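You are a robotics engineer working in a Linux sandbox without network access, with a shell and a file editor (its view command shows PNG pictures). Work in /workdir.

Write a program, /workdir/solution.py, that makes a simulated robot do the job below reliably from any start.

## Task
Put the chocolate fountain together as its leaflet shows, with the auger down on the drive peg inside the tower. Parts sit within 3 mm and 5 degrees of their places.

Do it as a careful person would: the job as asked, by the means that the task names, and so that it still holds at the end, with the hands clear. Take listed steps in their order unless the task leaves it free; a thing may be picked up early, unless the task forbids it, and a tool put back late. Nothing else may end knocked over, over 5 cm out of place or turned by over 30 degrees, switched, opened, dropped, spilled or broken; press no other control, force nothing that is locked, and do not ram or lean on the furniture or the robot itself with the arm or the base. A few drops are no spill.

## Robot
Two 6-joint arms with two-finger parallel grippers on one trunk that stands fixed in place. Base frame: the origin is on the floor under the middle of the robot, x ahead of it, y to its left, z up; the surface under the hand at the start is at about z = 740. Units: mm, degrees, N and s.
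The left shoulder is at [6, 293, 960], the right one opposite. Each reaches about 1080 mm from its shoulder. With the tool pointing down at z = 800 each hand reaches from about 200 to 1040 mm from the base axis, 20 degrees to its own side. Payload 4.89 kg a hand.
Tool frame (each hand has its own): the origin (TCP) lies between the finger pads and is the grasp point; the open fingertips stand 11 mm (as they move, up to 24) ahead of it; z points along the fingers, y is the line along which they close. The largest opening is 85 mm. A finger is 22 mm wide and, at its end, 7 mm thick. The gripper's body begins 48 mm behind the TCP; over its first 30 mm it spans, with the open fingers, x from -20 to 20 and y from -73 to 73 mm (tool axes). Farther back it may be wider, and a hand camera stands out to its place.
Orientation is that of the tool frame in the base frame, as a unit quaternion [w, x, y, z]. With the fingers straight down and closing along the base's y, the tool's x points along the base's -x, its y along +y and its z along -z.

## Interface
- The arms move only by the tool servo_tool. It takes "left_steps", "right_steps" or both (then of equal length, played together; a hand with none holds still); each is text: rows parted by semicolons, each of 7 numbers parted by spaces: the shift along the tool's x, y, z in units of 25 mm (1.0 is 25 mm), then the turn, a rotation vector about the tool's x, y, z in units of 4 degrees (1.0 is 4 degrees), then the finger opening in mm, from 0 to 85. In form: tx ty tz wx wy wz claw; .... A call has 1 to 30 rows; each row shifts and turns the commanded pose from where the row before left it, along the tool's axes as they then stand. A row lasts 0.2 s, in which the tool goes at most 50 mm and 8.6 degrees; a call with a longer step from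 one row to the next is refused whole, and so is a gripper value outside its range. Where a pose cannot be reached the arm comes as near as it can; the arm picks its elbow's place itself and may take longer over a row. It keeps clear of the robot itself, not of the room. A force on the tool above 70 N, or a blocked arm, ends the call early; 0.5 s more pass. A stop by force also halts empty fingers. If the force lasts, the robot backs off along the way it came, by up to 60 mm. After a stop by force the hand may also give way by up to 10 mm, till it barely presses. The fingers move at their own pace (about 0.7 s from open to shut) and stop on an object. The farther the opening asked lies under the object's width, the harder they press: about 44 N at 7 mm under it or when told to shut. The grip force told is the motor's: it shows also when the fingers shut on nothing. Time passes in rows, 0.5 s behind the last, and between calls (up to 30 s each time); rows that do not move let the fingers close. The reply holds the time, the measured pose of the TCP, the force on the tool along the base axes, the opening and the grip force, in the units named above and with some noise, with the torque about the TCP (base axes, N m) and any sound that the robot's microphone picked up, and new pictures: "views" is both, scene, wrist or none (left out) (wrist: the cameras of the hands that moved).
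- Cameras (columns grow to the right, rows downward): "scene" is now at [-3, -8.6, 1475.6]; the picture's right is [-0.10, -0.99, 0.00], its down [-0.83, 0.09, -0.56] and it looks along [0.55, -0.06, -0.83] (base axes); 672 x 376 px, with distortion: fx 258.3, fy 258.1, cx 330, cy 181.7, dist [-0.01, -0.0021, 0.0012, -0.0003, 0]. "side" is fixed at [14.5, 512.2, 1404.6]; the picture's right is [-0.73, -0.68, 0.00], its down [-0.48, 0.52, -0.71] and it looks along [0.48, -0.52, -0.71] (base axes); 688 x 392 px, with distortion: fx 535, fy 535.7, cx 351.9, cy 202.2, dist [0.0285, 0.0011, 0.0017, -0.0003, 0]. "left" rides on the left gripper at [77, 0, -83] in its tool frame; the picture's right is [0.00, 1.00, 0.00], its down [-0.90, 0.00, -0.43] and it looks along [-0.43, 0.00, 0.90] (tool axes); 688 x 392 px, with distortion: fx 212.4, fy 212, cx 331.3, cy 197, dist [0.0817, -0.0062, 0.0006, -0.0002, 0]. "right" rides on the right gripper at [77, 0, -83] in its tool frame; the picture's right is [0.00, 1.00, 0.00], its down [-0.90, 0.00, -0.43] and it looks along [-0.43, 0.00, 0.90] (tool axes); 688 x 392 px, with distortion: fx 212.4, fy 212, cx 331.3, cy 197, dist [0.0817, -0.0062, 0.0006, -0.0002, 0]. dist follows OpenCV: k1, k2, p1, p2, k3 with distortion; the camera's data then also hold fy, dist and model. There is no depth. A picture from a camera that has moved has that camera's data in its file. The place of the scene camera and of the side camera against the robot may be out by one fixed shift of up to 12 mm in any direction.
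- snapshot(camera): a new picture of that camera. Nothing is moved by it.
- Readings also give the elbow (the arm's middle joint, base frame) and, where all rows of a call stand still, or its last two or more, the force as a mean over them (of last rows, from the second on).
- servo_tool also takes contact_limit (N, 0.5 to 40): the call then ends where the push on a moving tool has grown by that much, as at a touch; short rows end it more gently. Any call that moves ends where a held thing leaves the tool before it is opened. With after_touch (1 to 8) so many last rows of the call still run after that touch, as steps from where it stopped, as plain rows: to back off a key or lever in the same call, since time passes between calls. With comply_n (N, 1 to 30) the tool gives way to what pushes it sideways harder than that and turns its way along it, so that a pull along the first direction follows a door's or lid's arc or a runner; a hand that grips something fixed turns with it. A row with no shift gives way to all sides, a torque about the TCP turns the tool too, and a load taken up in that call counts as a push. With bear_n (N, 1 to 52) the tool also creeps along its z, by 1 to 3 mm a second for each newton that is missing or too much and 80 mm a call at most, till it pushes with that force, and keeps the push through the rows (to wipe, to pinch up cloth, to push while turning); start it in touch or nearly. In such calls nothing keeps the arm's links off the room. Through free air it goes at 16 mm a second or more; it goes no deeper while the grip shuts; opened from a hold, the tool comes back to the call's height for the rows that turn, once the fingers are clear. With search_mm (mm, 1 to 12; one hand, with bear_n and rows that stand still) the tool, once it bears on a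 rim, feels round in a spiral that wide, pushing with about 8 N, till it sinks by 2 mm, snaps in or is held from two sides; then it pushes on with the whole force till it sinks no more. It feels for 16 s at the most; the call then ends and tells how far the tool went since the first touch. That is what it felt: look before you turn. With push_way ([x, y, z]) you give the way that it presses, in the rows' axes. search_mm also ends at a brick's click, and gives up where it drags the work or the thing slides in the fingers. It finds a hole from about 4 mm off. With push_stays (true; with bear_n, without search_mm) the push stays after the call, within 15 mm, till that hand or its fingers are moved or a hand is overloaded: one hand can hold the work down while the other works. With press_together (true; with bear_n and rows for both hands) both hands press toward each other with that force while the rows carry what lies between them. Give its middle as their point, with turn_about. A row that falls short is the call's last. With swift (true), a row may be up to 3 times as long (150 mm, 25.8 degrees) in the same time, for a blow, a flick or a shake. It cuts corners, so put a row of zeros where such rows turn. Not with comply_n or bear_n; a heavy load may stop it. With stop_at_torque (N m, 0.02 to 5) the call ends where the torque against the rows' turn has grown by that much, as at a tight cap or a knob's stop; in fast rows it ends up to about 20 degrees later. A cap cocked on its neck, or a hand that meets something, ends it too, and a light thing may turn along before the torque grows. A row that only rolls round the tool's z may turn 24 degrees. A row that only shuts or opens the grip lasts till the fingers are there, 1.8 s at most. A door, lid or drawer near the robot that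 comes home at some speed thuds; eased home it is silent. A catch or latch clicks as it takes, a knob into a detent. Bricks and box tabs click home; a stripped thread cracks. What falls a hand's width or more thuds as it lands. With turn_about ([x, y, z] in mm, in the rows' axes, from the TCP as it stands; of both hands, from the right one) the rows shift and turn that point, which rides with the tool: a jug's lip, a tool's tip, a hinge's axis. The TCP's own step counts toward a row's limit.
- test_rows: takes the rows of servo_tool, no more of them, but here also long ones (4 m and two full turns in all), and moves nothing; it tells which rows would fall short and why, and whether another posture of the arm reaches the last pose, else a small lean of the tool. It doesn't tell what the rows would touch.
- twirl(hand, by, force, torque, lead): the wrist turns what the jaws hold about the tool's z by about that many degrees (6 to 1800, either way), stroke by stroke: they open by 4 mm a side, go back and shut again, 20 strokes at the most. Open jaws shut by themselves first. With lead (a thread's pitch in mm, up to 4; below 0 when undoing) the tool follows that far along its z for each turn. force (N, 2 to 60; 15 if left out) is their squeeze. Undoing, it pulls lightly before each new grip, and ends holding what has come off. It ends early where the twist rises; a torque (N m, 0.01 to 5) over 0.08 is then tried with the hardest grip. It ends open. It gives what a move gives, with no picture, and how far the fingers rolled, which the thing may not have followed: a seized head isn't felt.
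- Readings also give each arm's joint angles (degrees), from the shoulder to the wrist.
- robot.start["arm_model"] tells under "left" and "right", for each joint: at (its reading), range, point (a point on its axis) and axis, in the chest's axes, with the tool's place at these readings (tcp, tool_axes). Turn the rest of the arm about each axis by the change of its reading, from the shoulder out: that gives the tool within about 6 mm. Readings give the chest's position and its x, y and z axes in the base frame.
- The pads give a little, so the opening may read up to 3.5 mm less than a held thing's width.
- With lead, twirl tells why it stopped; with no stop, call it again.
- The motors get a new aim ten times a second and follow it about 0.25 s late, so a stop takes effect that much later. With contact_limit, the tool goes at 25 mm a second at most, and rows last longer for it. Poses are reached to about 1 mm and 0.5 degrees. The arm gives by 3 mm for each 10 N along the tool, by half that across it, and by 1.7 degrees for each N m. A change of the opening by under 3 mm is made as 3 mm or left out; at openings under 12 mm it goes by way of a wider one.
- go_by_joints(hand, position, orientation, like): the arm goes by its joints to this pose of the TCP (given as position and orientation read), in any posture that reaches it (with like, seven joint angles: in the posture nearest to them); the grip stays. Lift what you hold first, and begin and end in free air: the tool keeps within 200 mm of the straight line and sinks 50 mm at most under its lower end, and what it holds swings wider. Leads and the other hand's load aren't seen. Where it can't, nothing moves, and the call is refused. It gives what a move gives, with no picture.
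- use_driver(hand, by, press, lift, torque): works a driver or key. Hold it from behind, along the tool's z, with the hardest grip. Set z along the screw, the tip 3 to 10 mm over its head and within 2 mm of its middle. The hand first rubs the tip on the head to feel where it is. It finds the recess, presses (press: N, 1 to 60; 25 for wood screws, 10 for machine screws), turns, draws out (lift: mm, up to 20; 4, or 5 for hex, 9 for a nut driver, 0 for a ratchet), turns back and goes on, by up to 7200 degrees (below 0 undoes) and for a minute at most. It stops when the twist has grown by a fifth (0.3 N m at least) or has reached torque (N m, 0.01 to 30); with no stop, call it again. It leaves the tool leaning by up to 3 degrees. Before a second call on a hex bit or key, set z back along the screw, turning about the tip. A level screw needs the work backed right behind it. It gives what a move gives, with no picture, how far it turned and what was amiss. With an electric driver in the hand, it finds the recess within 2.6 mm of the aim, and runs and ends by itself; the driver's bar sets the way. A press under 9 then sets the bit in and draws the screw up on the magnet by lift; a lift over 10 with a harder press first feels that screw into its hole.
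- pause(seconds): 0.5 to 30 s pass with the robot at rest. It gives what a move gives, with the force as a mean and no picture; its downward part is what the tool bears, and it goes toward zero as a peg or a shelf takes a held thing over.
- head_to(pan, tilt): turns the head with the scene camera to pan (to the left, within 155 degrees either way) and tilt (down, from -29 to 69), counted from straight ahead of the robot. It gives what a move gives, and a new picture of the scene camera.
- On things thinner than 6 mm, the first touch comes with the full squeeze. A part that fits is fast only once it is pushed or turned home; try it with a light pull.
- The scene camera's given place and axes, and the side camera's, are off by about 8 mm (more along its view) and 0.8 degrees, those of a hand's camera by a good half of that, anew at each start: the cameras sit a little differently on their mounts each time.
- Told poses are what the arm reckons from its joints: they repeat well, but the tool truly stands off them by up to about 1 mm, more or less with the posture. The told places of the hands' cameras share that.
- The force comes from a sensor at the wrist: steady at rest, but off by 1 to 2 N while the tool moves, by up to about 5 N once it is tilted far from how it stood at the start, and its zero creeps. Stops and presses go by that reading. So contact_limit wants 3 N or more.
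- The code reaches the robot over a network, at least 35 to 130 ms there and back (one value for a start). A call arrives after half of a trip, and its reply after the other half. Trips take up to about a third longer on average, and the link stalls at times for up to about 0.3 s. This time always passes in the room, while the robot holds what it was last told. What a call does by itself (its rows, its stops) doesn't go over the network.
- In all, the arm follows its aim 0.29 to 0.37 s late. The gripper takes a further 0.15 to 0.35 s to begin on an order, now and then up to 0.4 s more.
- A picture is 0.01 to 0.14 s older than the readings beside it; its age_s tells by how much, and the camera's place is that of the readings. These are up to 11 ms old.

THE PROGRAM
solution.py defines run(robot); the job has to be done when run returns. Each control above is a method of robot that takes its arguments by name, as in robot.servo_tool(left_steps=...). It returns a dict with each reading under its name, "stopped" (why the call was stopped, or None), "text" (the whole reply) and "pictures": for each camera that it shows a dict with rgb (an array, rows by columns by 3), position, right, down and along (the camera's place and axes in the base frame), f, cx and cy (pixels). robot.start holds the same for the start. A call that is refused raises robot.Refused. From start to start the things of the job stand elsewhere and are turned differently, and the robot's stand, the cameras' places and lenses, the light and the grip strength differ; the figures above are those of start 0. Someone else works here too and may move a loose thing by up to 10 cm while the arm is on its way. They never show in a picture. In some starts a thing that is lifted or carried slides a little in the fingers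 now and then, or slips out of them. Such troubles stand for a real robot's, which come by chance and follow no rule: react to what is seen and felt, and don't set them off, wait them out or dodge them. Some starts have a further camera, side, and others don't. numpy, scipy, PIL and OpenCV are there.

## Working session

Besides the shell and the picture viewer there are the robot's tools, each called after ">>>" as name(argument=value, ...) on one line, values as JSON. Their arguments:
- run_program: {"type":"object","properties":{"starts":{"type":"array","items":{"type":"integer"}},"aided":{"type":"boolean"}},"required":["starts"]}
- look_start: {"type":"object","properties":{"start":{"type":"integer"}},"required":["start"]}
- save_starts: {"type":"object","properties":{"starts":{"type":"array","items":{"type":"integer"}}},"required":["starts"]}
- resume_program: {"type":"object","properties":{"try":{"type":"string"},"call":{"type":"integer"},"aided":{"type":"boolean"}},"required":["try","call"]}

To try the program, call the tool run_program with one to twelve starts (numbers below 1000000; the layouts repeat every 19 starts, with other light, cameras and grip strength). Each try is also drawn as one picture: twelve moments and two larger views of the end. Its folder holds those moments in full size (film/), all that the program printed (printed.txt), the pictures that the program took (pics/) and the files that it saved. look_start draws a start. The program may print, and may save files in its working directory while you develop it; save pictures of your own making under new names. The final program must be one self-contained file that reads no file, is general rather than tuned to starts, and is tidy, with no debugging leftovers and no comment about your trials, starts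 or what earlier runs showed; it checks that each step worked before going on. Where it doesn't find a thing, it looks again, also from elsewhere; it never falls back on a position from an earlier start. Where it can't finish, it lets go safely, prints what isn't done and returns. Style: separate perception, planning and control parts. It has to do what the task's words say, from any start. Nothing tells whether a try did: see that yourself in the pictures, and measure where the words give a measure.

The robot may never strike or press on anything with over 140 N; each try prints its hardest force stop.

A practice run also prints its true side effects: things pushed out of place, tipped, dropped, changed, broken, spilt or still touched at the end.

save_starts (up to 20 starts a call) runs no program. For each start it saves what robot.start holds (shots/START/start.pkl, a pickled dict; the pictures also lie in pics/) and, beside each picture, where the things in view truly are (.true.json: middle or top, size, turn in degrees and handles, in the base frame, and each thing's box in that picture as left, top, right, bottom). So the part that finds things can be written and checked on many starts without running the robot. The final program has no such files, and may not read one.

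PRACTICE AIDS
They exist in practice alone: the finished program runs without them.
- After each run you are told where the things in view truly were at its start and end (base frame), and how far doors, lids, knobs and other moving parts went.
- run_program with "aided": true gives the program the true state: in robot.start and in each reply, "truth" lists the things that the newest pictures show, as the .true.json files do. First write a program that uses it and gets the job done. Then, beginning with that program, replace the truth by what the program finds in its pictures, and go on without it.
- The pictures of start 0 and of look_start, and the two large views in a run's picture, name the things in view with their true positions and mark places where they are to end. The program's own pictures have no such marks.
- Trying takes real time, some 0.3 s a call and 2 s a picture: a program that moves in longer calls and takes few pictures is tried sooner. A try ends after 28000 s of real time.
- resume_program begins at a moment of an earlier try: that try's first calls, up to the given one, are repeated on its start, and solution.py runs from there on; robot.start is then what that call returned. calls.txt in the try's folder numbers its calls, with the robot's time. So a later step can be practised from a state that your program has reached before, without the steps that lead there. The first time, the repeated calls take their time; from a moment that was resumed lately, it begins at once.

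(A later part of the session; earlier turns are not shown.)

```bash
cd /workdir; wc -l src/*; cat dev/build.sh; cat dev/wrap.py; cat dev/d.sh; cat dev/ed.py
```

```text
  119 src/a_head.py
  398 src/b_see.py
  297 src/c_plan.py
  108 src/d_ctrl.py
  448 src/e_job.py
 1370 total
#!/bin/sh
cd /workdir; cat src/[a-y]_*.py > solution.py
[ "$1" = final ] || cat $2 dev/wrap.py >> solution.py
python -m py_compile solution.py

# ---- development logging (never part of the final program)
import pickle as _pk, time as _time, traceback as _tb
_f=open('dbg.txt','w'); _log=[]
np.set_printoptions(suppress=True,linewidth=250,precision=2)
def dbg(*a): _f.write(' '.join(str(x) for x in a)+'\n'); _f.flush()
_print=print
def print(*a): _print(*a); dbg('PRINT',*a)
def said(r): return [l for l in r['text'].split('\n') if l and not l.startswith(('t:','left_','right_','chest','head','left joints','right joints'))]
class _Spy:
    def __init__(s,r): s.r=r; s.start=r.start; s.Refused=r.Refused; s.n=0; s.state=dict(r.start); s.keep(r.start,'start')
    def keep(s,rep,tag):
        for c,p in (rep.get('pictures') or {}).items():
            _log.append(dict(tag=tag,cam=c,pic=p,state={k:v for k,v in s.state.items() if k not in('pictures','arm_model')}))
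    def __getattr__(s,name):
        def call(**kw):
            rep=getattr(s.r,name)(**kw); s.n+=1
            if name=='test_rows': dbg(s.n,name,rep.get('text')); return rep
            s.state.update(rep); fr=_tb.extract_stack()[:-1]; tag='/'.join(x.name for x in fr[-5:] if x.name not in('play','stand_still','run','call','<module>','_run','<listcomp>'))
            s.keep(rep,'%d %s'%(s.n,tag))
            if name=='snapshot': dbg('    pic #%d'%(len(_log)-1))
            h='left' if 'left_steps' in kw or kw.get('camera')=='left' else 'right'
            o={k:v for k,v in kw.items() if not k.endswith('_steps')}
            if name!='snapshot' and not tag.endswith('shoot'): dbg(s.n,'t',rep.get('t'),tag,h[0],o or '',rep.get(h+'_position'),'w',rep.get(h+'_grip_width'),'F',rep.get(h+'_wrist_force'),rep.get(h+'_wrist_torque') if o and 'camera' not in o else '',('#%d'%(len(_log)-1)) if rep.get('pictures') else '',(rep.get('stopped') or '')[:60],said(rep) if o and 'camera' not in o and 'contact_limit' not in o else '')
            return rep
        return call
def _show(x):
    if isinstance(x,(tuple,list)): return '('+','.join(_show(y) for y in x[:6])+')'
    if isinstance(x,Part): return x.name
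    if isinstance(x,(float,np.floating)): return '%.2f'%x
    if isinstance(x,np.ndarray): return str(x) if x.size<8 else 'arr'
    if isinstance(x,(int,bool,str)) or x is None: return str(x)
    return '.'
def _trace(name):
    g=globals(); f=g.get(name)
    if f is None: return
    def w(*a,**k):
        r=f(*a,**k); dbg('   ',name,_show([x for x in a if isinstance(x,(Part,np.ndarray))][:2]),'->',_show(r)); return r
    g[name]=w
for _n in('measure_standing','calibrate_mount','find_lying','table_edges','find_standing','find_base'): _trace(_n)
def _method(name):
    f=getattr(Job,name,None)
    if f is None: return
    def w(s,*a,**k):
        r=f(s,*a,**k)
        if name=='survey':
            dbg('STATE',s.base,s.front,s.wall,{p.name:(q.foot,q.axis) for p,q in s.loose.items()})
            _pk.dump(dict(base=s.base,front=s.front,wall=s.wall,clutter=s.clutter,loose={p.name:tuple(q) for p,q in s.loose.items()},fitted=[p.name for p in s.fitted],readings={k:v for k,v in s.hands[0].readings.items() if k!='pictures'},mounts=[(h.mount,h.offset) for h in s.hands]),open('state%d.pkl'%len(_log),'wb'))
        else: dbg('RESULT',name,_show(a),_show(r))
        return r
    setattr(Job,name,w)
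for _n in('survey','feel_top','plan_shift'): _method(_n)
_run=run
def run(robot):
    try: _run(_Spy(robot))
    except Exception: dbg(_tb.format_exc()); raise
    finally: _pk.dump(_log,open('log.pkl','wb'))
#!/bin/sh
grep -v 'sweep/\|calibrate/\|pic #\|park/\|table_edges' /workdir/runs/$1/dbg.txt | sed 's/fit\///; s/go_to_first/gtf/; s/{.contact_limit.: /{cl /' | cut -c1-${2:-175}
def sub(path,old,new):
    path={'A':'src/a_head.py','B':'src/b_see.py','C':'src/c_plan.py','D':'src/d_ctrl.py','E':'src/e_job.py','W':'dev/wrap.py'}.get(path,path)
    path=path if path.startswith('/') else '/workdir/'+path
    s=open(path).read()
    assert s.count(old)==1,(path,old,s.count(old))
    open(path,'w').write(s.replace(old,new))
def cut(path,first,last,new):
    """replace from `first` up to (not including) `last`"""
    path='/workdir/'+{'A':'src/a_head.py','B':'src/b_see.py','C':'src/c_plan.py','D':'src/d_ctrl.py','E':'src/e_job.py','W':'dev/wrap.py'}[path]
    s=open(path).read()
    assert s.count(first)==1,(first,s.count(first))
    i=s.index(first); j=s.index(last,i+1) if last else len(s)
    open(path,'w').write(s[:i]+new+s[j:])
```

```bash
cd /workdir; cat src/a_head.py src/b_see.py
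```

```text
"""Put the chocolate fountain together: auger, tower, large tier, small tier, crown.

Lengths are in mm, angles in degrees and places in the robot's base frame.
The file has five parts: shapes, perception, planning, control and the job itself.
"""
from collections import Counter, namedtuple
from dataclasses import dataclass
from itertools import product

import cv2
import numpy as np
from scipy import ndimage
from scipy.optimize import least_squares
from scipy.spatial.transform import Rotation

# ======================================================================================
# Shapes
# ======================================================================================

NOMINAL_TABLE = 740.0
TALLEST = 280  # the leaflets are the tallest things on the table
UP = np.array([0.0, 0.0, 1.0])
FINGERS_DOWN = np.diag([-1.0, 1.0, -1.0])
CAMERA_PLACE = np.array([77.0, 0.0, -83.0])
CAMERA_AXES = np.array([[0.0, -0.902, -0.432], [1.0, 0.0, 0.0], [0.0, -0.432, 0.902]])
CAMERA_PITCH = 25.6
WIDEST = 85.0

# A round edge of a part. `layer` names the picture layer that shows it, and `rise` is +1 if that
# layer grows outward across the edge, -1 if it falls. `side` keeps only the arc whose outer wall
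# faces the camera ("near") or only the rest ("far").
Ring = namedtuple("Ring", "radius height layer rise side", defaults=[None])

# A place along a lying part where the fingers can take it, and by how many degrees the hand may
# lean toward the part's top there.
Hold = namedtuple("Hold", "height width tilts")


@dataclass(frozen=True)
class Part:
    """A part of the fountain. Heights count from its own foot."""
    name: str
    solids: tuple             # cylinders that enclose it: (radius, bottom, top)
    rings: tuple = ()         # sharp edges, to measure its place by
    outline: tuple = ()       # rough edges that help to tell it from other things
    seat: float = 0.0         # its foot over the table once it is in place
    grip_width: float = 0.0
    grip_depth: float = 0.0   # how far the fingertips go down past its top to take it
    top_opening: float = 0.0  # the opening at which the fingertips can rest on its top
    holds: tuple = ()         # where it can be taken when it lies; the first serves to tip it up

    @property
    def height(self):
        return max(top for _, _, top in self.solids)

    @property
    def radius(self):
        return max(radius for radius, _, _ in self.solids)

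    @property
    def grip_height(self):
        """The height of the TCP that takes it from above."""
        return self.height - self.grip_depth + finger_reach(self.grip_width)


BASE = Part("base", ((76, 0, 74), (82, 74, 80), (88, 80, 86), (94, 86, 94)),
            rings=(Ring(94, 94, "tint", -1), Ring(30.2, 82.6, "gray", 1, "far"),
                   Ring(30.2, 68.6, "gray", 1, "near"), Ring(25.4, 68.7, "gray", -1, "far"),
                   Ring(25.4, 80.4, "gray", -1, "near")))
BOWL = Part("bowl", BASE.solids, rings=BASE.rings[:1])  # what stays in sight of the base
AUGER = Part("auger", ((10, 0, 24), (15.5, 24, 112), (7, 112, 134)),
             seat=68, grip_width=14, grip_depth=21,
             holds=(Hold(126, 14, (45, 35, 55, 25)), Hold(9, 20, (0, -20, -40))))
TOWER = Part("tower", ((25, 0, 55), (22, 55, 98), (18.5, 98, 136)),
             rings=(Ring(16.3, 136, "gray", 1),), outline=(Ring(18.5, 136, "tint", -1, "far"),),
             seat=68, grip_width=37.5, grip_depth=34, top_opening=24,
             holds=(Hold(120, 37.5, (45, 35, 55, 25)), Hold(76, 44, (0, 15, 30)),
                    Hold(30, 50, (0, -20, 20, -40))))
LARGE_TIER = Part("large tier", ((66, 0, 18), (50, 18, 30), (26.5, 30, 42)),
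                  rings=(Ring(22.2, 42, "gray", 1),), outline=(Ring(60, 10, "tint", -1),),
                  seat=100, grip_width=52.5, grip_depth=13, top_opening=47)
SMALL_TIER = Part("small tier", ((50, 0, 14), (40, 14, 22), (23.2, 22, 36)),
                  rings=(Ring(19, 36, "gray", 1),), outline=(Ring(45, 8, "tint", -1),),
                  seat=146, grip_width=46, grip_depth=14, top_opening=40)
CROWN = Part("crown", ((22, 0, 15), (28, 15, 28)),
             rings=(Ring(28, 28, "tint", -1),), outline=(Ring(16, 15, "gray", 1),),
             seat=192, grip_width=54.5, grip_depth=22, top_opening=44)
FLIGHT_RADIUS, FLIGHT_START, FLIGHT_PITCH, FLIGHT_TURNS, FLIGHT_SLOPE = 15.5, 24.2, 24.6, 3.5, 20.0
SHAFT_RADIUS = 5.0
LEAFLET_ORDER = (AUGER, TOWER, LARGE_TIER, SMALL_TIER, CROWN)


# Where a part is: the middle of its foot and the unit vector from its foot toward its top.
Placement = namedtuple("Placement", "foot axis", defaults=[UP])


def finger_reach(opening):
    """How far the fingertips stand ahead of the TCP: they swing forward as they shut."""
    return 11 + 0.93 * (np.sqrt(57.15 ** 2 - (opening / 2 - 4.93) ** 2) - 43.05)


def turn(axis, degrees):
    return Rotation.from_rotvec(np.radians(degrees) * np.asarray(axis, float)).as_matrix()


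def heading(degrees):
    """The level unit vectors at these angles from the base's x."""
    angle = np.radians(degrees)
    return np.stack([np.cos(angle), np.sin(angle), np.zeros_like(angle)], -1)


def unit(vectors):
    return vectors / np.maximum(np.linalg.norm(vectors, axis=-1, keepdims=True), 1e-9)


def apart(a, b):
    """Distance between two places, seen from above."""
    return float(np.hypot(a[0] - b[0], a[1] - b[1]))


# ======================================================================================
# Perception
# ======================================================================================


class Grid:
    """A square of level cells; arrays over it are indexed [y, x]."""

    def __init__(self, middle, reach, cell):
        self.cell = cell
        self.size = 2 * int(reach / cell) + 1
        self.corner = np.asarray(middle[:2], float) - cell * (self.size // 2)
        steps = cell * np.arange(self.size)
        self.x, self.y = np.float32(np.meshgrid(self.corner[0] + steps, self.corner[1] + steps))

    def distance(self, place):
        return np.hypot(self.x - place[0], self.y - place[1])

    def peaks(self, scores, count, spacing=30):
        """The highest scores that lie apart, each with its place."""
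        scores, found = scores.copy(), []
        for _ in range(count):
            at = np.unravel_index(scores.argmax(), scores.shape)
            place = np.array([self.x[at], self.y[at]], float)
            found.append((float(scores[at]), place))
            scores[self.distance(place) < spacing] = -1
        return found


class View:
    """A picture freed of distortion, with its camera's pose and the layers that show things.

    "gray" is the brightness and "pale" the weakest colour. "tint" is zero on the wooden table, lit
    or shaded, and positive on white and grey things. "thing" runs from 0 on wood to 1 on whatever
    has another colour. "wood" marks what is surely bare table, "seen" what is to be used at all.
    """

    def __init__(self, picture, opening=None, mount=np.zeros(6), offset=np.zeros(3)):
        left, _, right = np.linalg.svd(np.column_stack(
            [picture["right"], picture["down"], picture["along"]]))
        self.told_axes, self.told_place = left @ right, np.array(picture["position"]) - offset
        self.set_mount(mount)
        self.lens = np.array([[picture["f"], 0, picture["cx"]],
                              [0, picture.get("fy", picture["f"]), picture["cy"]], [0, 0, 1.0]])
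        rgb = np.asarray(picture["rgb"], np.float32)
        maps = cv2.initUndistortRectifyMap(self.lens, np.array(picture.get("dist", [0.0] * 5)),
                                           None, self.lens, rgb.shape[1::-1], cv2.CV_32FC1)
        seen = np.zeros(rgb.shape[:2], np.float32)
        seen[3:-3, 3:-3] = 1
        seen = cv2.remap(seen, *maps, cv2.INTER_NEAREST)
        if opening is not None:  # a hand's camera: leave out the fingers
            tip = CAMERA_AXES.T @ ([11, 0, finger_reach(opening)] - CAMERA_PLACE)
            seen[int(self.lens[1, 2] + self.lens[1, 1] * tip[1] / tip[2]) - 10:] = 0
        rgb = cv2.remap(rgb, *maps, cv2.INTER_CUBIC, borderMode=cv2.BORDER_REPLICATE)
        self.layers = self._split(np.maximum(rgb, 0), seen)

    @staticmethod
    def _split(rgb, seen):
        soft = cv2.GaussianBlur(rgb, (0, 0), 0.8) + 2
        warmth = np.log(soft[..., 0] / soft[..., 2])
        lit = (seen > 0) & (soft[..., 0] > 35)
        counts, bounds = np.histogram(warmth[lit], 100, (0.1, 1.1))
        counts = ndimage.gaussian_filter1d(counts.astype(float), 3)
        modes = (counts == ndimage.maximum_filter1d(counts, 9)) & (counts >= 0.15 * counts.max())
        wood = float(bounds[np.flatnonzero(modes)[-1]])
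        on_wood = lit & (np.abs(warmth - wood) < 0.06)
        level = float(np.median(soft[..., 1][on_wood])) if on_wood.any() else 128.0
        thing = np.clip(np.maximum(wood - warmth - 0.06, warmth - wood - 0.2) / 0.16, 0, 1)
        return {"seen": seen, "gray": rgb.mean(2) / level, "pale": rgb.min(2) / level,
                "tint": (rgb[..., 2] - rgb[..., 0] * float(np.exp(-wood))) * 2 / level,
                "thing": thing,
                "wood": seen * (cv2.dilate(thing, np.ones((5, 5))) < 0.5)}

    def set_mount(self, mount):
        """Correct how a hand camera sits on its hand: a shift and a turn along its own axes."""
        self.axes = self.told_axes @ Rotation.from_rotvec(np.radians(mount[3:])).as_matrix()
        self.place = self.told_place + self.told_axes @ mount[:3]

    def hide(self, part, foot):
        """Leave out of account what this part covers in the picture."""
        rim = heading(np.arange(0, 360, 10.0))
        points = np.concatenate([foot + (radius + 3) * rim + z * UP
                                 for radius, *ends in part.solids for z in ends])
        points = points[(points - self.place) @ self.axes[:, 2] > 20]
        if len(points) > 2:
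            hull = cv2.convexHull(np.clip(self.project(points), -9999, 9999).astype(np.int32))
            cv2.fillConvexPoly(self.layers["seen"], hull, 0)

    def project(self, points):
        rays = (points - self.place) @ self.axes @ self.lens.T
        return rays[..., :2] / np.maximum(rays[..., 2:], 1e-3)

    def sample(self, layer, pixels):
        flat = np.clip(pixels.reshape(-1, pixels.shape[-2], 2), -9, 9999).astype(np.float32)
        values = cv2.remap(self.layers[layer], flat, None, cv2.INTER_LINEAR)
        return values.reshape(pixels.shape[:-1])

    def plan(self, layer, grid, z):
        """A layer as it falls on the level plane at height z."""
        to_picture = self.lens @ self.axes.T
        u, v, depth = (np.float32(row[0]) * grid.x + np.float32(row[1]) * grid.y + np.float32(rest)
                       for row, rest in zip(to_picture, to_picture @ (z * UP - self.place)))
        ahead = depth > 30
        depth = np.maximum(depth, 30)
        return cv2.remap(self.layers[layer], u / depth, v / depth, cv2.INTER_LINEAR) * ahead

    def worth(self, grid, z):
        """How much this view has to say about each cell: near and steep sight counts most."""
        drop = max(self.place[2] - z, 1.0)
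        reach = np.hypot(grid.distance(self.place), drop)
        return np.minimum(1.6 * self.lens[0, 0] / reach, 1) ** 2 * (drop / reach) ** 2


def ring_kernels(radius):
    """Correlation kernels for the x and y gradients along a circle (radius in cells)."""
    steps = np.arange(-int(radius) - 2, int(radius) + 3)
    x, y = np.meshgrid(steps, steps)
    reach = np.maximum(np.hypot(x, y), 1e-6)
    line = np.maximum(1 - np.abs(reach - radius), 0)
    line /= line.sum()
    return line, line * x / reach, line * y / reach


def ring_scores(view, part, grid, foot):
    """For each cell: how well the part's rings show if it stands there, and how much is in view."""
    total = shown = full = 0
    for ring in part.rings + part.outline:
        z = foot + ring.height
        seen = cv2.erode((view.plan("seen", grid, z) > 0.99).astype(np.float32), np.ones((5, 5)))
        image = cv2.GaussianBlur(view.plan(ring.layer, grid, z), (0, 0), 1.0)
        gx, gy = cv2.Sobel(image, -1, 1, 0) / 8, cv2.Sobel(image, -1, 0, 1) / 8
        scale = seen / np.sqrt(gx * gx + gy * gy + 0.02 ** 2)
        line, kx, ky = ring_kernels(ring.radius / grid.cell)
        weight = 0.5 if ring.side else 1.0
        total = total + weight * ring.rise * (cv2.filter2D(gx * scale, -1, kx)
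                                              + cv2.filter2D(gy * scale, -1, ky))
        shown = shown + weight * cv2.filter2D(seen, -1, line)
        full += weight
    return total / full, shown / full


def standing_auger_scores(view, grid, foot):
    """For each cell: how well a white column that stands there shows against its flanks."""
    away = unit(np.stack([grid.x - view.place[0], grid.y - view.place[1]], -1))
    rows, columns = np.indices(grid.x.shape, np.float32)
    across_x, across_y = (-away[..., 1] / grid.cell), (away[..., 0] / grid.cell)
    total, shown, cores = 0, 0, []
    heights = np.arange(12, 125, 16)
    for height in heights:
        image = view.plan("thing", grid, foot + height)
        seen = view.plan("seen", grid, foot + height)
        flanks = [cv2.remap(image, (columns + side * across_x).astype(np.float32),
                            (rows + side * across_y).astype(np.float32), cv2.INTER_LINEAR)
                  for side in (-25, 25)]
        core = cv2.GaussianBlur(image, (0, 0), 4 / grid.cell)
        total = total + seen * (core - 0.35 * (flanks[0] + flanks[1]) - 0.3 * np.maximum(*flanks))
        shown = shown + seen
        cores.append(np.where(seen > 0.99, image, 1))
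    gaps = 1 - np.mean(cores, 0)
    return total / len(heights) - gaps, shown / len(heights)


def standing_scores(views, part, grid, foot, slack=0.0):
    """The views' joint score for the part standing in each cell; slack allows for camera error."""
    total = weight = 0
    for view in views:
        if part is AUGER:
            scores, shown = standing_auger_scores(view, grid, foot)
        else:
            scores, shown = ring_scores(view, part, grid, foot)
        if slack:
            scores = ndimage.maximum_filter(scores, 2 * int(slack / grid.cell) + 1)
        worth = view.worth(grid, foot + part.height / 2)
        total, weight = total + worth * scores, weight + worth * shown
    return total / (weight + 0.15)


def find_standing(views, part, grid, z, slack=0.0, allowed=True):
    """The best match for the part standing with its foot at height z: its score and its foot."""
    score, place = grid.peaks(standing_scores(views, part, grid, z, slack) * allowed, 1)[0]
    return score, np.append(place, z)


# A curve that may show as an edge: its points, with the direction along it and outward from it.
Curve = namedtuple("Curve", "points along outward layer rise")


def ring_curves(part, foot, camera):
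    """The arcs of the part's rings, counted from its foot, that show from this camera place."""
    outward = heading(np.arange(0, 360, 5.0))
    curves = []
    for ring in part.rings:
        facing = outward @ (camera - foot) - ring.radius
        keep = {None: facing < np.inf, "near": facing > 3, "far": facing < 0}[ring.side]
        out = outward[keep]
        curves.append(Curve(ring.radius * out + ring.height * UP, np.cross(UP, out), out,
                            ring.layer, ring.rise))
    return curves


def flight_curve(phase, foot, camera):
    """What shows of the rim of a standing auger's flight, which begins at the angle `phase`."""
    turns = np.arange(0.01, FLIGHT_TURNS, 1 / 60)
    outward = heading(phase + 360 * turns)
    keep = (outward @ (camera - foot) > FLIGHT_RADIUS + 5) | (turns > FLIGHT_TURNS - 1)
    out, heights = outward[keep], FLIGHT_START + FLIGHT_PITCH * turns[keep]
    along = unit(np.cross(UP, out) * 2 * np.pi * FLIGHT_RADIUS + FLIGHT_PITCH * UP)
    return Curve(FLIGHT_RADIUS * out + heights[:, None] * UP, along, out, "pale", -1)


def find_edges(view, curve, foot, span):
    """Look across the curve, `span` pixels either way, for its edge in the picture.

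    Returns the curve's points that found one, those edges' pixels, the directions across them
    and how many points were in view.
    """
    pixels = view.project(foot + curve.points)
    inside = view.sample("seen", pixels[None])[0] > 0.99 if len(pixels) else np.zeros(0, bool)
    points, pixels = curve.points[inside], pixels[inside]
    if not len(points):
        return points, pixels, pixels, 0
    along = unit(view.project(foot + points + curve.along[inside]) - pixels)
    across = along[:, ::-1] * [1, -1]
    outward = view.project(foot + points + curve.outward[inside]) - pixels
    across *= np.sign((across * outward).sum(1))[:, None]
    steps = np.arange(-span - 0.75, span + 0.76, 0.25)
    lines = pixels[:, None] + across[:, None] * steps[:, None]
    profile = np.mean([view.sample(curve.layer, lines + k * along[:, None])
                       for k in (-1.5, -0.5, 0.5, 1.5)], 0)
    slope = curve.rise * ndimage.gaussian_filter1d(profile, 2.5, 1, order=1, mode="nearest") * 4
    best = slope[:, 1:-1].argmax(1) + 1
    before, peak, after = (slope[np.arange(len(best)), best + k] for k in (-1, 0, 1))
    offset = steps[best] + 0.125 * (before - after) / np.minimum(before - 2 * peak + after, -1e-9)
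    good = (peak > 0.02) & (peak >= before) & (peak >= after)
    return points[good], (pixels + across * offset[:, None])[good], across[good], len(points)


def fit_curves(views, curves_for, foot, spread, spans=(5, 3, 2), mount=None):
    """Shift a part (and, if one is given, the camera mount) till its curves lie on their edges.

    `spread` is how far the foot may be expected to be off along x, y and z. Returns the foot, the
    share of the points in view that lie on an edge, and the mount.
    """
    first = np.concatenate([foot, [] if mount is None else mount])
    spread = np.concatenate([spread, [] if mount is None else [5, 5, 5, 0.7, 0.7, 0.7]])
    guess, share = first, 0.0
    for span in spans:
        found = [(view, *find_edges(view, curve, guess[:3], span))
                 for view in views for curve in curves_for(guess[:3], view.place)]

        def misses(values):
            if mount is not None:
                for view in views:
                    view.set_mount(values[3:])
            gaps = [((view.project(values[:3] + points) - pixels) * across).sum(1)
                    for view, points, pixels, across, _ in found]
            return np.concatenate(gaps + [0.5 * (values - first) / spread])

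        guess = least_squares(misses, guess, loss="cauchy", f_scale=0.2 * span).x
        hits = (np.abs(misses(guess)[:-len(guess)]) < 1.0).sum()
        share = hits / max(sum(item[-1] for item in found), 40)
    return guess[:3], share, guess[3:]


def measure_standing(views, part, foot, spread=(5, 5, 3)):
    """The part's exact foot near a guess, and how much of its edges was found (0 to 1)."""
    if part is not AUGER:
        return fit_curves(views, lambda at, camera: ring_curves(part, at, camera), foot, spread)[:2]
    fits = [fit_curves(views, lambda at, camera: [flight_curve(phase, at, camera)], foot,
                       (5, 5, 8), spans=(8, 4, 2))[:2] for phase in range(0, 360, 15)]
    return max(fits, key=lambda fit: fit[1])


def calibrate_mount(views, foot):
    """Fit a hand camera's mount and the base's foot together, from several views of the base."""
    return fit_curves(views, lambda at, camera: ring_curves(BASE, at, camera), foot, (10, 10, 3),
                      spans=(10, 6, 4, 3, 2), mount=np.zeros(6))


def side_kernels(part, bearing, cell):
    """Where a lying part surely covers the table, and a band around it that it leaves bare."""
    steps = cell * np.arange(-int(88 / cell), int(88 / cell) + 1)
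    x, y = np.meshgrid(steps, steps)
    ahead = heading(bearing)
    along, across = x * ahead[0] + y * ahead[1] + part.height / 2, y * ahead[0] - x * ahead[1]

    def outside(solids):
        return np.min([np.maximum(np.abs(across) - radius, np.maximum(low - along, along - high))
                       for radius, low, high in solids], 0)

    core = [(SHAFT_RADIUS if radius == FLIGHT_RADIUS else radius, low, high)
            for radius, low, high in part.solids]
    gap = outside(part.solids)
    body = np.clip(0.5 - outside(core) / cell, 0, 1)
    band = np.clip(0.5 + gap / cell, 0, 1) * np.clip(0.5 + (7 - gap) / cell, 0, 1)
    return body / body.sum(), band / band.sum()


def overlay(views, grid, z):
    """The views' mean "thing" layer on the plane at height z, and where any of them shows it."""
    weights = [view.plan("seen", grid, z) * view.worth(grid, z) for view in views]
    image = sum(w * view.plan("thing", grid, z) for w, view in zip(weights, views))
    known = sum(weights) > 0.02
    return np.float32(known * image / np.maximum(sum(weights), 1e-3)), np.float32(known)


def find_lying(views, part, grid, table, bearings, allowed=True):
    """The best matches for the part lying on its side, as (score, placement), best first."""
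    z = table + part.radius - 1
    image, known = overlay(views, grid, z)
    maps = []
    for bearing in bearings:
        body, band = side_kernels(part, bearing, grid.cell)
        bare = cv2.filter2D(known - image, -1, band) / (cv2.filter2D(known, -1, band) + 0.1)
        maps.append(cv2.filter2D(image, -1, body) + 1.1 * bare - 1)
    found = []
    for score, middle in grid.peaks(np.max(maps, 0) * allowed, 3, spacing=60):
        column, row = np.round((middle - grid.corner) / grid.cell).astype(int)
        axis = heading(float(bearings[np.argmax([scores[row, column] for scores in maps])]))
        found.append((score, Placement(np.append(middle, z) - axis * part.height / 2, axis)))
    return found


def flight_crest(view, placement):
    """The least height along a lying auger at which a turn of its flight would point straight up."""
    heights = np.arange(FLIGHT_START + 4, FLIGHT_START + 4 + 3 * FLIGHT_PITCH, 0.5)
    wave = 0
    for side in (1, -1):
        flank = placement.foot + side * 11 * np.cross(placement.axis, UP)
        pixels = view.project(flank + heights[:, None] * placement.axis)[None]
        teeth = view.sample("thing", pixels)[0]
        wave += side * np.sum(view.sample("seen", pixels)[0] * (teeth - teeth.mean())
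                              * np.exp(2j * np.pi * heights / FLIGHT_PITCH))
    return (np.angle(wave) / (2 * np.pi) - 0.25) % 1 * FLIGHT_PITCH


def table_edges(views, around, table):
    """The x of the table's front edge, and the y of its right end, where the wall stands."""
    grid = Grid(around, 900, 5)
    image, known = overlay(views, grid, table)
    pieces, _ = ndimage.label(ndimage.binary_opening((known > 0) & (image < 0.4), np.ones((5, 5))))
    top = pieces == np.bincount(pieces[grid.distance(around) < 300], minlength=2)[1:].argmax() + 1
    fronts = np.where(top, grid.x, np.inf).min(1)[np.abs(grid.y[:, 0] - around[1]) < 400]
    front = float(np.median(fronts))
    ends = np.where(top, grid.y, around[1]).min(0)[np.abs(grid.x[0] - front - 200) < 150]
    return front, float(np.median(ends)) if len(ends) else around[1]


def map_clutter(views, around, table, front, wall):
    """Columns (x, y, top) that enclose whatever stands on the table.

    A point is free where some view sees bare wood behind it.
    """
    grid = Grid(around, 640, 10)
    taken = (grid.x > front + 25) & (grid.y > wall + 25)
    heights = np.zeros(taken.shape)
    for height in range(0, TALLEST, 20):
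        for view in views:
            taken &= view.plan("wood", grid, table + height) < 0.99
        heights[taken] = height + 20
    at = heights > 0
    return np.column_stack([grid.x[at], grid.y[at], table + heights[at]])


def off_axis(points, part, placement):
    """How far points lie from a part's axis, seen from above."""
    reach = points[..., :2] - placement.foot[:2]
    along = np.clip(reach @ placement.axis[:2], 0, part.height)
    return np.linalg.norm(reach - along[..., None] * placement.axis[:2], axis=-1)


def find_parts(views, parts, base, front, wall, mistakes):
    """The placements of those parts that show on the table, the plainest first."""
    grid = Grid(base, 520, 2)
    cells = np.stack([grid.x, grid.y], -1)
    found = {BASE: Placement(base)}
    for part in sorted(parts, key=lambda part: (part is AUGER, part is CROWN, -part.radius)):
        allowed = (grid.x > front) & (grid.y > wall + 10)
        for other, placement in found.items():
            allowed &= off_axis(cells, other, placement) > other.solids[0][0] + part.radius / 2
        for other, place in mistakes:
            allowed &= (grid.distance(place) > 15) | (other is not part)
        score, foot = find_standing(views, part, grid, base[2], allowed=allowed)
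        if score > 0.52:
            found[part] = Placement(foot)
        elif part in (AUGER, TOWER):
            for view in views:
                for other, placement in found.items():
                    if placement.axis[2] > 0.9:
                        view.hide(other, placement.foot)
            score, placement = find_lying(views, part, grid, base[2], np.arange(0, 360, 7.5),
                                          allowed & (grid.x > front + 15))[0]
            if score > 0.6:
                found[part] = placement
    del found[BASE]
    return found
```

```bash
cd /workdir; cat src/c_plan.py src/d_ctrl.py
```

```text
# ======================================================================================
# Planning
# ======================================================================================
# A pose is (x, y, z, yaw, lean_x, lean_y): the TCP's place; the fingers, pointing down, are turned
# by yaw about the vertical and then leaned by the rotation vector (lean_x, lean_y, 0).

ROOMY = 22.0  # the clearance kept wherever there is a choice
SIDE_PLAY = 14.0  # how much wider than a lying part the fingers open
CRUISE = TOWER.height + ROOMY  # long ways lead over the tallest part, wherever it may stand now

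# A way to take a lying part: the pose, the width between the pads, how far the hand is rolled about
# the part's axis and how much this grip is disliked.
Grip = namedtuple("Grip", "pose width roll cost")


def pose_at(place, yaw=0.0):
    return np.array([*place, yaw, 0.0, 0.0])


def axes_of(poses):
    rows = np.radians(np.atleast_2d(poses))
    lean = Rotation.from_rotvec(np.column_stack([rows[:, 4:], np.zeros(len(rows))]))
    axes = (lean * Rotation.from_rotvec(rows[:, 3:4] * UP)).as_matrix() @ FINGERS_DOWN
    return axes if np.ndim(poses) == 2 else axes[0]


def pose_of(place, axes):
    hinge = np.cross(-UP, axes[:, 2])
    angle = np.degrees(np.arctan2(np.linalg.norm(hinge), -axes[2, 2]))
    spin = turn(unit(hinge), -angle) @ axes @ FINGERS_DOWN
    return np.array([*place, np.degrees(np.arctan2(spin[1, 0], spin[0, 0])),
                     *(angle * unit(hinge)[:2])])


def moved(pose, shift):
    return pose + np.append(shift, np.zeros(3))


def at_height(pose, z):
    return moved(pose, (z - pose[2]) * UP)


def backed(pose, distance):
    """The pose drawn back along the fingers."""
    return moved(pose, -distance * axes_of(pose)[:, 2])


def between(start, goal, step=25.0, angle=7.0):
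    change = goal - start
    count = max(np.linalg.norm(change[:3]) / step, np.linalg.norm(change[3:]) / angle)
    return np.linspace(start, goal, int(count) + 2)


def way_in(pose):
    """Poses along the fingers that lead in to this one."""
    return between(backed(pose, 60), pose, 20)


def looking_at(target, distance, yaw, pitch):
    """The pose whose camera looks at the target from this far, `pitch` degrees off the vertical."""
    axes = turn(UP, yaw) @ turn([0, 1, 0], CAMERA_PITCH - pitch) @ FINGERS_DOWN
    return pose_of(target - axes @ (CAMERA_PLACE + distance * CAMERA_AXES[:, 2]), axes)


def camera_over(place, z, yaw):
    """The upright pose, at height z, whose camera is straight over the place."""
    return pose_at(np.append(place[:2], z) + CAMERA_PLACE[0] * heading(float(yaw)), yaw)


def side_grips(part, placement, holds):
    """The grips round a lying part at these holds, with the fingertips just clear of the table."""
    for hold in holds:
        for (rank, tilt), flip in product(enumerate(np.radians(hold.tilts)), (1, -1)):
            along = -np.cos(tilt) * UP - np.sin(tilt) * placement.axis
            depth = min(10.0, (part.radius - 3.5 - 11 * abs(np.sin(tilt))) / np.cos(tilt))
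            yield grip_at(placement.foot + hold.height * placement.axis + depth * along, along,
                          flip * np.cross(UP, placement.axis), hold.width, 0, rank)


def flight_grips(placement, crest):
    """The grips that pinch two turns of a lying auger's flight; they need little room beside it."""
    axis, middle = placement.axis, FLIGHT_START + FLIGHT_PITCH * FLIGHT_TURNS / 2
    for roll, count, flip in product((0, 20, -20, 35, -35, 50, -50), range(1, 4), (1, -1)):
        outward = turn(axis, roll) @ UP
        height = crest + FLIGHT_PITCH * (roll / 360 + count + 0.5)
        if abs(height - middle) < FLIGHT_PITCH:
            yield grip_at(placement.foot + height * axis + (SHAFT_RADIUS + 2) * outward, -outward,
                          flip * turn(outward, FLIGHT_SLOPE) @ axis, FLIGHT_PITCH + 1.5,
                          roll, abs(roll) / 10 + abs(height - middle) / 10)


def grip_at(fingertips, along, closing, width, roll, cost):
    axes = np.column_stack([np.cross(closing, along), closing, along])
    return Grip(pose_of(fingertips - finger_reach(width) * along, axes), width, roll, cost)


def in_hand(pose, placement):
    """A placement as seen from the tool's frame."""
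    axes = axes_of(pose)
    return Placement((placement.foot - pose[:3]) @ axes, placement.axis @ axes)


def swing(pose, held, foot, rotation):
    """Poses that take the foot of a part, held as given, to a new place and turn it on the way."""
    first = pose[:3] + axes_of(pose) @ held.foot
    spin = Rotation.from_matrix(rotation).as_rotvec()
    count = max(np.linalg.norm(foot - first) / 15, np.degrees(np.linalg.norm(spin)) / 4)
    poses = []
    for share in np.linspace(0, 1, int(count) + 2):
        axes = Rotation.from_rotvec(share * spin).as_matrix() @ axes_of(pose)
        poses.append(pose_of(first + share * (foot - first) - axes @ held.foot, axes))
    poses = np.array(poses)
    poses[:, 3] = np.unwrap(poses[:, 3], period=360)
    return poses


def hand_spheres(opening):
    """Spheres (x, y, z, radius) in the tool's frame that make up the hand and its camera."""
    half, tip = opening / 2, finger_reach(opening)
    spheres = [(82, 0, -95, 22), (55, 0, -115, 12), (-45, 0, -115, 22), (0, 0, -115, 40),
               (0, 0, -155, 42), (0, 0, -200, 44)]
    for side in (-1, 1):
        spheres += [(x, side * (half + 3.5), tip - back, 3.5) for x in (-7.5, 7.5)
                    for back in (3.5, 14)]
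        spheres += [(0, side * (half + 5), tip - 30, 11), (0, side * (half + 15), tip - 52, 17),
                    (0, side * (36 + 0.4 * half), tip - 78, 20), (0, side * 48, -92, 20),
                    (0, side * 18, -74, 25)]
    return np.array(spheres, float)


def part_spheres(part, placement):
    """Spheres that stand in for a part, in the frame in which its placement is given."""
    first = unit(np.cross(placement.axis, [0.31, 0.95, 0.0]) + 1e-6)
    second = np.cross(placement.axis, first)
    if part.radius < 30:
        return np.array([[*(placement.foot + height * placement.axis), part.radius]
                         for height in np.arange(part.radius / 2, part.height, part.radius)])
    rim = heading(np.arange(0, 360, 30.0))[:, :2] @ [first, second] * (part.radius - 12)
    return np.column_stack([placement.foot + 10 * placement.axis + rim, np.full(len(rim), 15.0)])


class Arm:
    """The geometry of one arm, solved for the elbow-up posture in which it starts."""

    def __init__(self, model, chest):
        points, axes = np.array(model["point"]) + chest, np.array(model["axis"])
        wrist = points[5] + axes[5] * ((points[6] - points[5]) @ axes[5])
        self.root = points[0]
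        self.offset = (wrist - self.root) @ axes[1]
        self.upper = np.linalg.norm(np.cross(points[3] - points[1], axes[1]))
        self.fore = np.linalg.norm(np.cross(points[4] - points[3], axes[1]))
        self.link = np.linalg.norm(wrist - points[5])
        self.tool = np.linalg.norm(np.array(model["tcp"]) + chest - wrist)

    def bearing(self, place):
        """The yaw that leaves the last joint in the middle of its range over this place."""
        x, y = place[0] - self.root[0], place[1] - self.root[1]
        return np.degrees(np.arctan2(y, x) - np.arcsin(np.clip(self.offset / np.hypot(x, y), -1, 1)))

    def solve(self, poses):
        """For each pose: the degrees left to the nearest joint limit, and the links as spheres."""
        axes = axes_of(poses)
        wrist = poses[:, :3] - self.tool * axes[:, :, 2]
        ahead = heading(self.bearing(wrist.T))
        across = np.cross(UP, ahead)
        link = unit(np.cross(axes[:, :, 2], across))
        knuckle = wrist - self.link * link
        hand_joint = knuckle - self.offset * across
        out, up = ((hand_joint - self.root) * ahead).sum(1), hand_joint[:, 2] - self.root[2]
        bend = np.arccos(np.clip((out ** 2 + up ** 2 - self.upper ** 2 - self.fore ** 2)
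                                 / (2 * self.upper * self.fore), -1, 1))
        rise = np.arctan2(up, out) + np.arctan2(self.fore * np.sin(bend),
                                                self.upper + self.fore * np.cos(bend))
        elbow = self.root + self.upper * (np.cos(rise)[:, None] * ahead + np.sin(rise)[:, None] * UP)
        roll = np.arccos(np.clip(-(link * axes[:, :, 0]).sum(1), -1, 1))
        sideways = np.arcsin(np.abs((axes[:, :, 2] * across).sum(1)))
        slack = np.min([np.degrees(bend) - 20, 150 - np.degrees(bend), 165 - np.degrees(roll),
                        62 - np.degrees(sideways), out - 120], 0)
        inward = self.offset * across
        links = [(wrist, 48), (knuckle, 48), (knuckle - 35 * link, 42), (hand_joint, 45),
                 (hand_joint - 0.2 * inward, 42), (hand_joint + 0.5 * inward, 45), (elbow, 70)]
        links += [(elbow + share * (hand_joint - elbow), 48) for share in (0.2, 0.4, 0.6, 0.8)]
        links += [(self.root + inward + share * (elbow - self.root), 65)
                  for share in (0.25, 0.5, 0.75, 1)]
        return slack, np.stack([np.column_stack([at, np.full(len(at), radius)])
                                for at, radius in links], 1)

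    def body(self, poses, carried):
        """The joint slack, and all spheres of the arm and of what rides on its tool."""
        slack, links = self.solve(poses)
        centres = poses[:, None, :3] + carried[:, :3] @ axes_of(poses).transpose(0, 2, 1)
        radii = np.broadcast_to(carried[:, 3:], centres.shape[:2] + (1,))
        return slack, np.concatenate([links, np.concatenate([centres, radii], 2)], 1)


class Room:
    """What an arm has to keep clear of: the table, the wall, upright cylinders and spheres."""

    def __init__(self, table, wall, cylinders, spheres):
        self.table, self.wall = table, wall
        self.cylinders = np.asarray(cylinders, np.float32).reshape(-1, 5)  # x, y, radius, low, high
        self.spheres = np.asarray(spheres, np.float32).reshape(-1, 4)

    def clearance(self, spheres):
        """The least gap between these spheres and the things in the room, counted up to 60 mm."""
        reach = np.linalg.norm(spheres[:, None, :3] - self.spheres[:, :3], axis=2)
        gap = min(60.0, (reach - spheres[:, 3:] - self.spheres[:, 3]).min() - 20)
        spheres = spheres[spheres[:, 2] - spheres[:, 3] < self.table + TALLEST + 60]
        if len(spheres):
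            middle, extent = spheres[:, :2].mean(0), np.ptp(spheres[:, :2], axis=0).max()
            near = self.level_gaps(middle[None])[0] < extent + 130
            x, y, z, radius = spheres.T[:, :, None]
            cx, cy, size, low, high = self.cylinders[near].T
            level = np.maximum(np.hypot(x - cx, y - cy) - size, 0)
            plumb = np.maximum(np.maximum(low - z, z - high), 0)
            gap = (np.sqrt(level ** 2 + plumb ** 2) - radius).min(initial=gap)
        return gap

    def level_gaps(self, places):
        """The gap between each place and each cylinder, seen from above."""
        x, y, radius = self.cylinders.T[:3]
        return np.hypot(places[:, :1] - x, places[:, 1:2] - y) - radius

    def free_spots(self, around, front):
        """Places on the bare table near here, the roomiest and nearest first."""
        grid = Grid(around, 320, 20)
        places = np.column_stack([grid.x.ravel(), grid.y.ravel()])
        room = np.min([self.level_gaps(places).min(1), places[:, 0] - front - 30,
                       places[:, 1] - self.wall - 100], 0).reshape(grid.x.shape)
        merits = 100 + np.minimum(room, 110) - 0.15 * grid.distance(around)
        return [np.append(place, self.table)
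                for merit, place in grid.peaks(merits * (room > 45), 24, 35) if merit > 0]


class Planner:
    """Judges poses and finds ways for one arm, with a given opening and load, in a given room."""

    def __init__(self, arm, room, opening=WIDEST, load=np.zeros((0, 4))):
        self.arm, self.room = arm, room
        self.hand = hand_spheres(opening)
        self.loaded = np.concatenate([self.hand, load])

    def gaps(self, poses, loaded=False):
        """The clearance at each pose; minus infinity where the arm does not reach it."""
        poses = np.atleast_2d(poses)
        slack, body = self.arm.body(poses, self.hand)
        _, y, z, radius = body.transpose(2, 0, 1)
        usable = (slack > 0) & ((y - radius).min(1) > self.room.wall)
        fingertips = radius < 5  # they may come close to the table
        gaps = np.where(usable, (z - radius + 12 * fingertips).min(1) - self.room.table, -np.inf)
        if loaded:
            body = self.arm.body(poses, self.loaded)[1]
        for index in np.flatnonzero(usable):
            gaps[index] = min(gaps[index], self.room.clearance(np.float32(body[index])))
        return gaps

    def merit(self, poses):
        """The least clearance of these poses, and a merit that also prefers an easy posture."""
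        poses = np.atleast_2d(poses)
        gap = self.gaps(poses).min()
        twist = np.abs(poses[:, 3] - self.arm.bearing(poses.T)).max()
        slack = self.arm.solve(poses)[0].min()
        return gap, min(gap, ROOMY + 8) + 0.2 * min(slack, 25) - 0.04 * twist

    def leads_clear(self, poses):
        """Whether this way, with the load, gets into the clear and nowhere tighter than it began."""
        if self.gaps(poses[-1], loaded=True)[0] < ROOMY / 2:
            return False
        gaps = self.gaps(poses, loaded=True)
        return gaps.min() >= min(gaps[0] - 0.5, ROOMY / 2)

    def route(self, start, goal):
        """The corners of a clear way: straight if there is room, else up, across and down."""
        hang = max((self.loaded[:, 3] - self.loaded[:, :3] @ axes_of(end)[2]).max()
                   for end in (start, goal))
        lowest = self.room.table + (CRUISE + hang if apart(start, goal) > 100 else 0)
        if (min(start[2], goal[2]) >= lowest
                and self.gaps(between(start, goal), loaded=True).min() >= ROOMY):
            return [goal]
        best, best_gap = None, 2.0
        heights = {max(z, lowest) for z in (start[2], goal[2],
                                            *(self.room.table + np.arange(120, 441, 20)))}
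        for z in sorted(heights, key=lambda z: (round(abs(z - start[2]) + abs(z - goal[2])), z)):
            first, second = at_height(start, z), at_height(goal, z)
            gap = self.gaps(between(first, second), loaded=True).min()
            for end, corner in ((start, first), (goal, second)):
                if gap > best_gap:
                    shaft = self.gaps(between(end, corner))
                    if shaft[1:].min() < min(shaft[0] - 2, ROOMY / 2) or np.isinf(shaft[-1]):
                        gap = -np.inf
            if gap > best_gap:
                best, best_gap = [first, second, goal], gap
            if gap >= ROOMY:
                break
        return best



# ======================================================================================
# Control
# ======================================================================================

FREE_SPEED, CARRY_SPEED = 200.0, 110.0


class Setback(Exception):
    """A step did not work out; the job looks around again and goes on from what it sees."""


class Hand:
    """Moves one arm, works its fingers and takes its camera's pictures."""

    def __init__(self, robot, side, readings):
        self.robot, self.side, self.readings = robot, side, readings
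        self.arm = Arm(robot.start["arm_model"][side], np.array(robot.start["chest position"]))
        self.order = self.opening  # the opening that the fingers are told to have
        self.mount = np.zeros(6)   # correction of the camera's place on the hand
        self.offset = np.zeros(3)  # how far this arm's readings lie off the common frame

    def read(self, name):
        return np.array(self.readings[f"{self.side}_{name}"], float)

    @property
    def opening(self):
        return float(np.clip(self.read("grip_width"), 0, WIDEST))

    @property
    def pose(self):
        axes = Rotation.from_quat(np.roll(self.read("orientation"), -1)).as_matrix()
        return pose_of(self.read("position") - self.offset, axes)

    def body(self):
        return self.arm.body(self.pose[None], hand_spheres(self.opening))[1][0]

    def shoot(self):
        """A picture taken at rest, and the opening of the fingers that show in it."""
        self.stand_still(2)
        return self.robot.snapshot(camera=self.side)["pictures"][self.side], self.opening

    def view(self, shot=None):
        return View(*(shot or self.shoot()), self.mount, self.offset)

    def play(self, poses, **options):
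        """Go through the poses, one a row. Tells whether an expected stop ended it early."""
        axes = axes_of(poses)
        back = axes[:-1].transpose(0, 2, 1)
        shifts = (back @ np.diff(poses[:, :3], axis=0)[:, :, None])[:, :, 0] / 25
        turns = np.degrees(Rotation.from_matrix(back @ axes[1:]).as_rotvec()) / 4
        rows = [" ".join(f"{value:.4f}" for value in (*shift, *spin, self.order))
                for shift, spin in zip(shifts, turns)]
        for first in range(0, len(rows), 30):
            steps = {f"{self.side}_steps": "; ".join(rows[first:first + 30])}
            try:
                reply = self.robot.servo_tool(**steps, **options)
            except self.robot.Refused as refusal:
                raise Setback(str(refusal)) from refusal
            self.readings.update(reply)
            reason = reply["stopped"]
            if reason:
                if not options or "left the tool" in reason:
                    raise Setback(reason)
                return True
        return False

    def follow(self, corners, speed=FREE_SPEED):
        """Go through the corners in free air, easing into and out of each."""
        poses = [self.pose]
        for corner in corners:
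            start, change = poses[-1], corner - poses[-1]
            rows = max(np.linalg.norm(change[:3]) / (0.2 * speed),
                       np.linalg.norm(change[3:]) / min(7.5, speed / 20))
            if rows > 0.01:
                count = int(np.ceil(rows)) + 2
                pace = np.minimum(np.minimum(np.arange(1, count + 1), np.arange(count, 0, -1)), 3)
                pace = pace if pace.sum() >= 3 * rows else np.ones(count)
                poses += list(start + np.outer(np.cumsum(pace) / pace.sum(), change))
        if len(poses) > 1:
            self.play(np.array(poses))
        if np.linalg.norm(self.pose[:3] - corners[-1][:3]) > 8:
            raise Setback(f"the {self.side} arm fell short")

    def settle(self, goal):
        """Take out what is left of the error after a move, as far as the arm can."""
        for _ in range(2):
            error = np.abs(self.pose - goal)
            if error[:3].max() < 0.9 and error[3:].max() < 0.5:
                break
            self.play(np.array([self.pose, goal, goal, goal]))

    def feel(self, goal, force=5.0, step=5.0):
        """Go straight toward the goal until something is touched; tells whether it was."""
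        return self.play(between(self.pose, goal, step), contact_limit=force)

    def twist(self, degrees):
        """Turn about the vertical under a light push; tells whether the turn met a stop."""
        goal = self.pose + [0, 0, 0, degrees, 0, 0]
        return self.play(between(self.pose, goal, angle=2.4), bear_n=5, stop_at_torque=0.1)

    def grip(self, opening):
        self.order = float(min(opening, WIDEST))
        self.stand_still(3)

    def stand_still(self, rows, **options):
        return self.play(np.array([self.pose] * (rows + 1)), **options)
```

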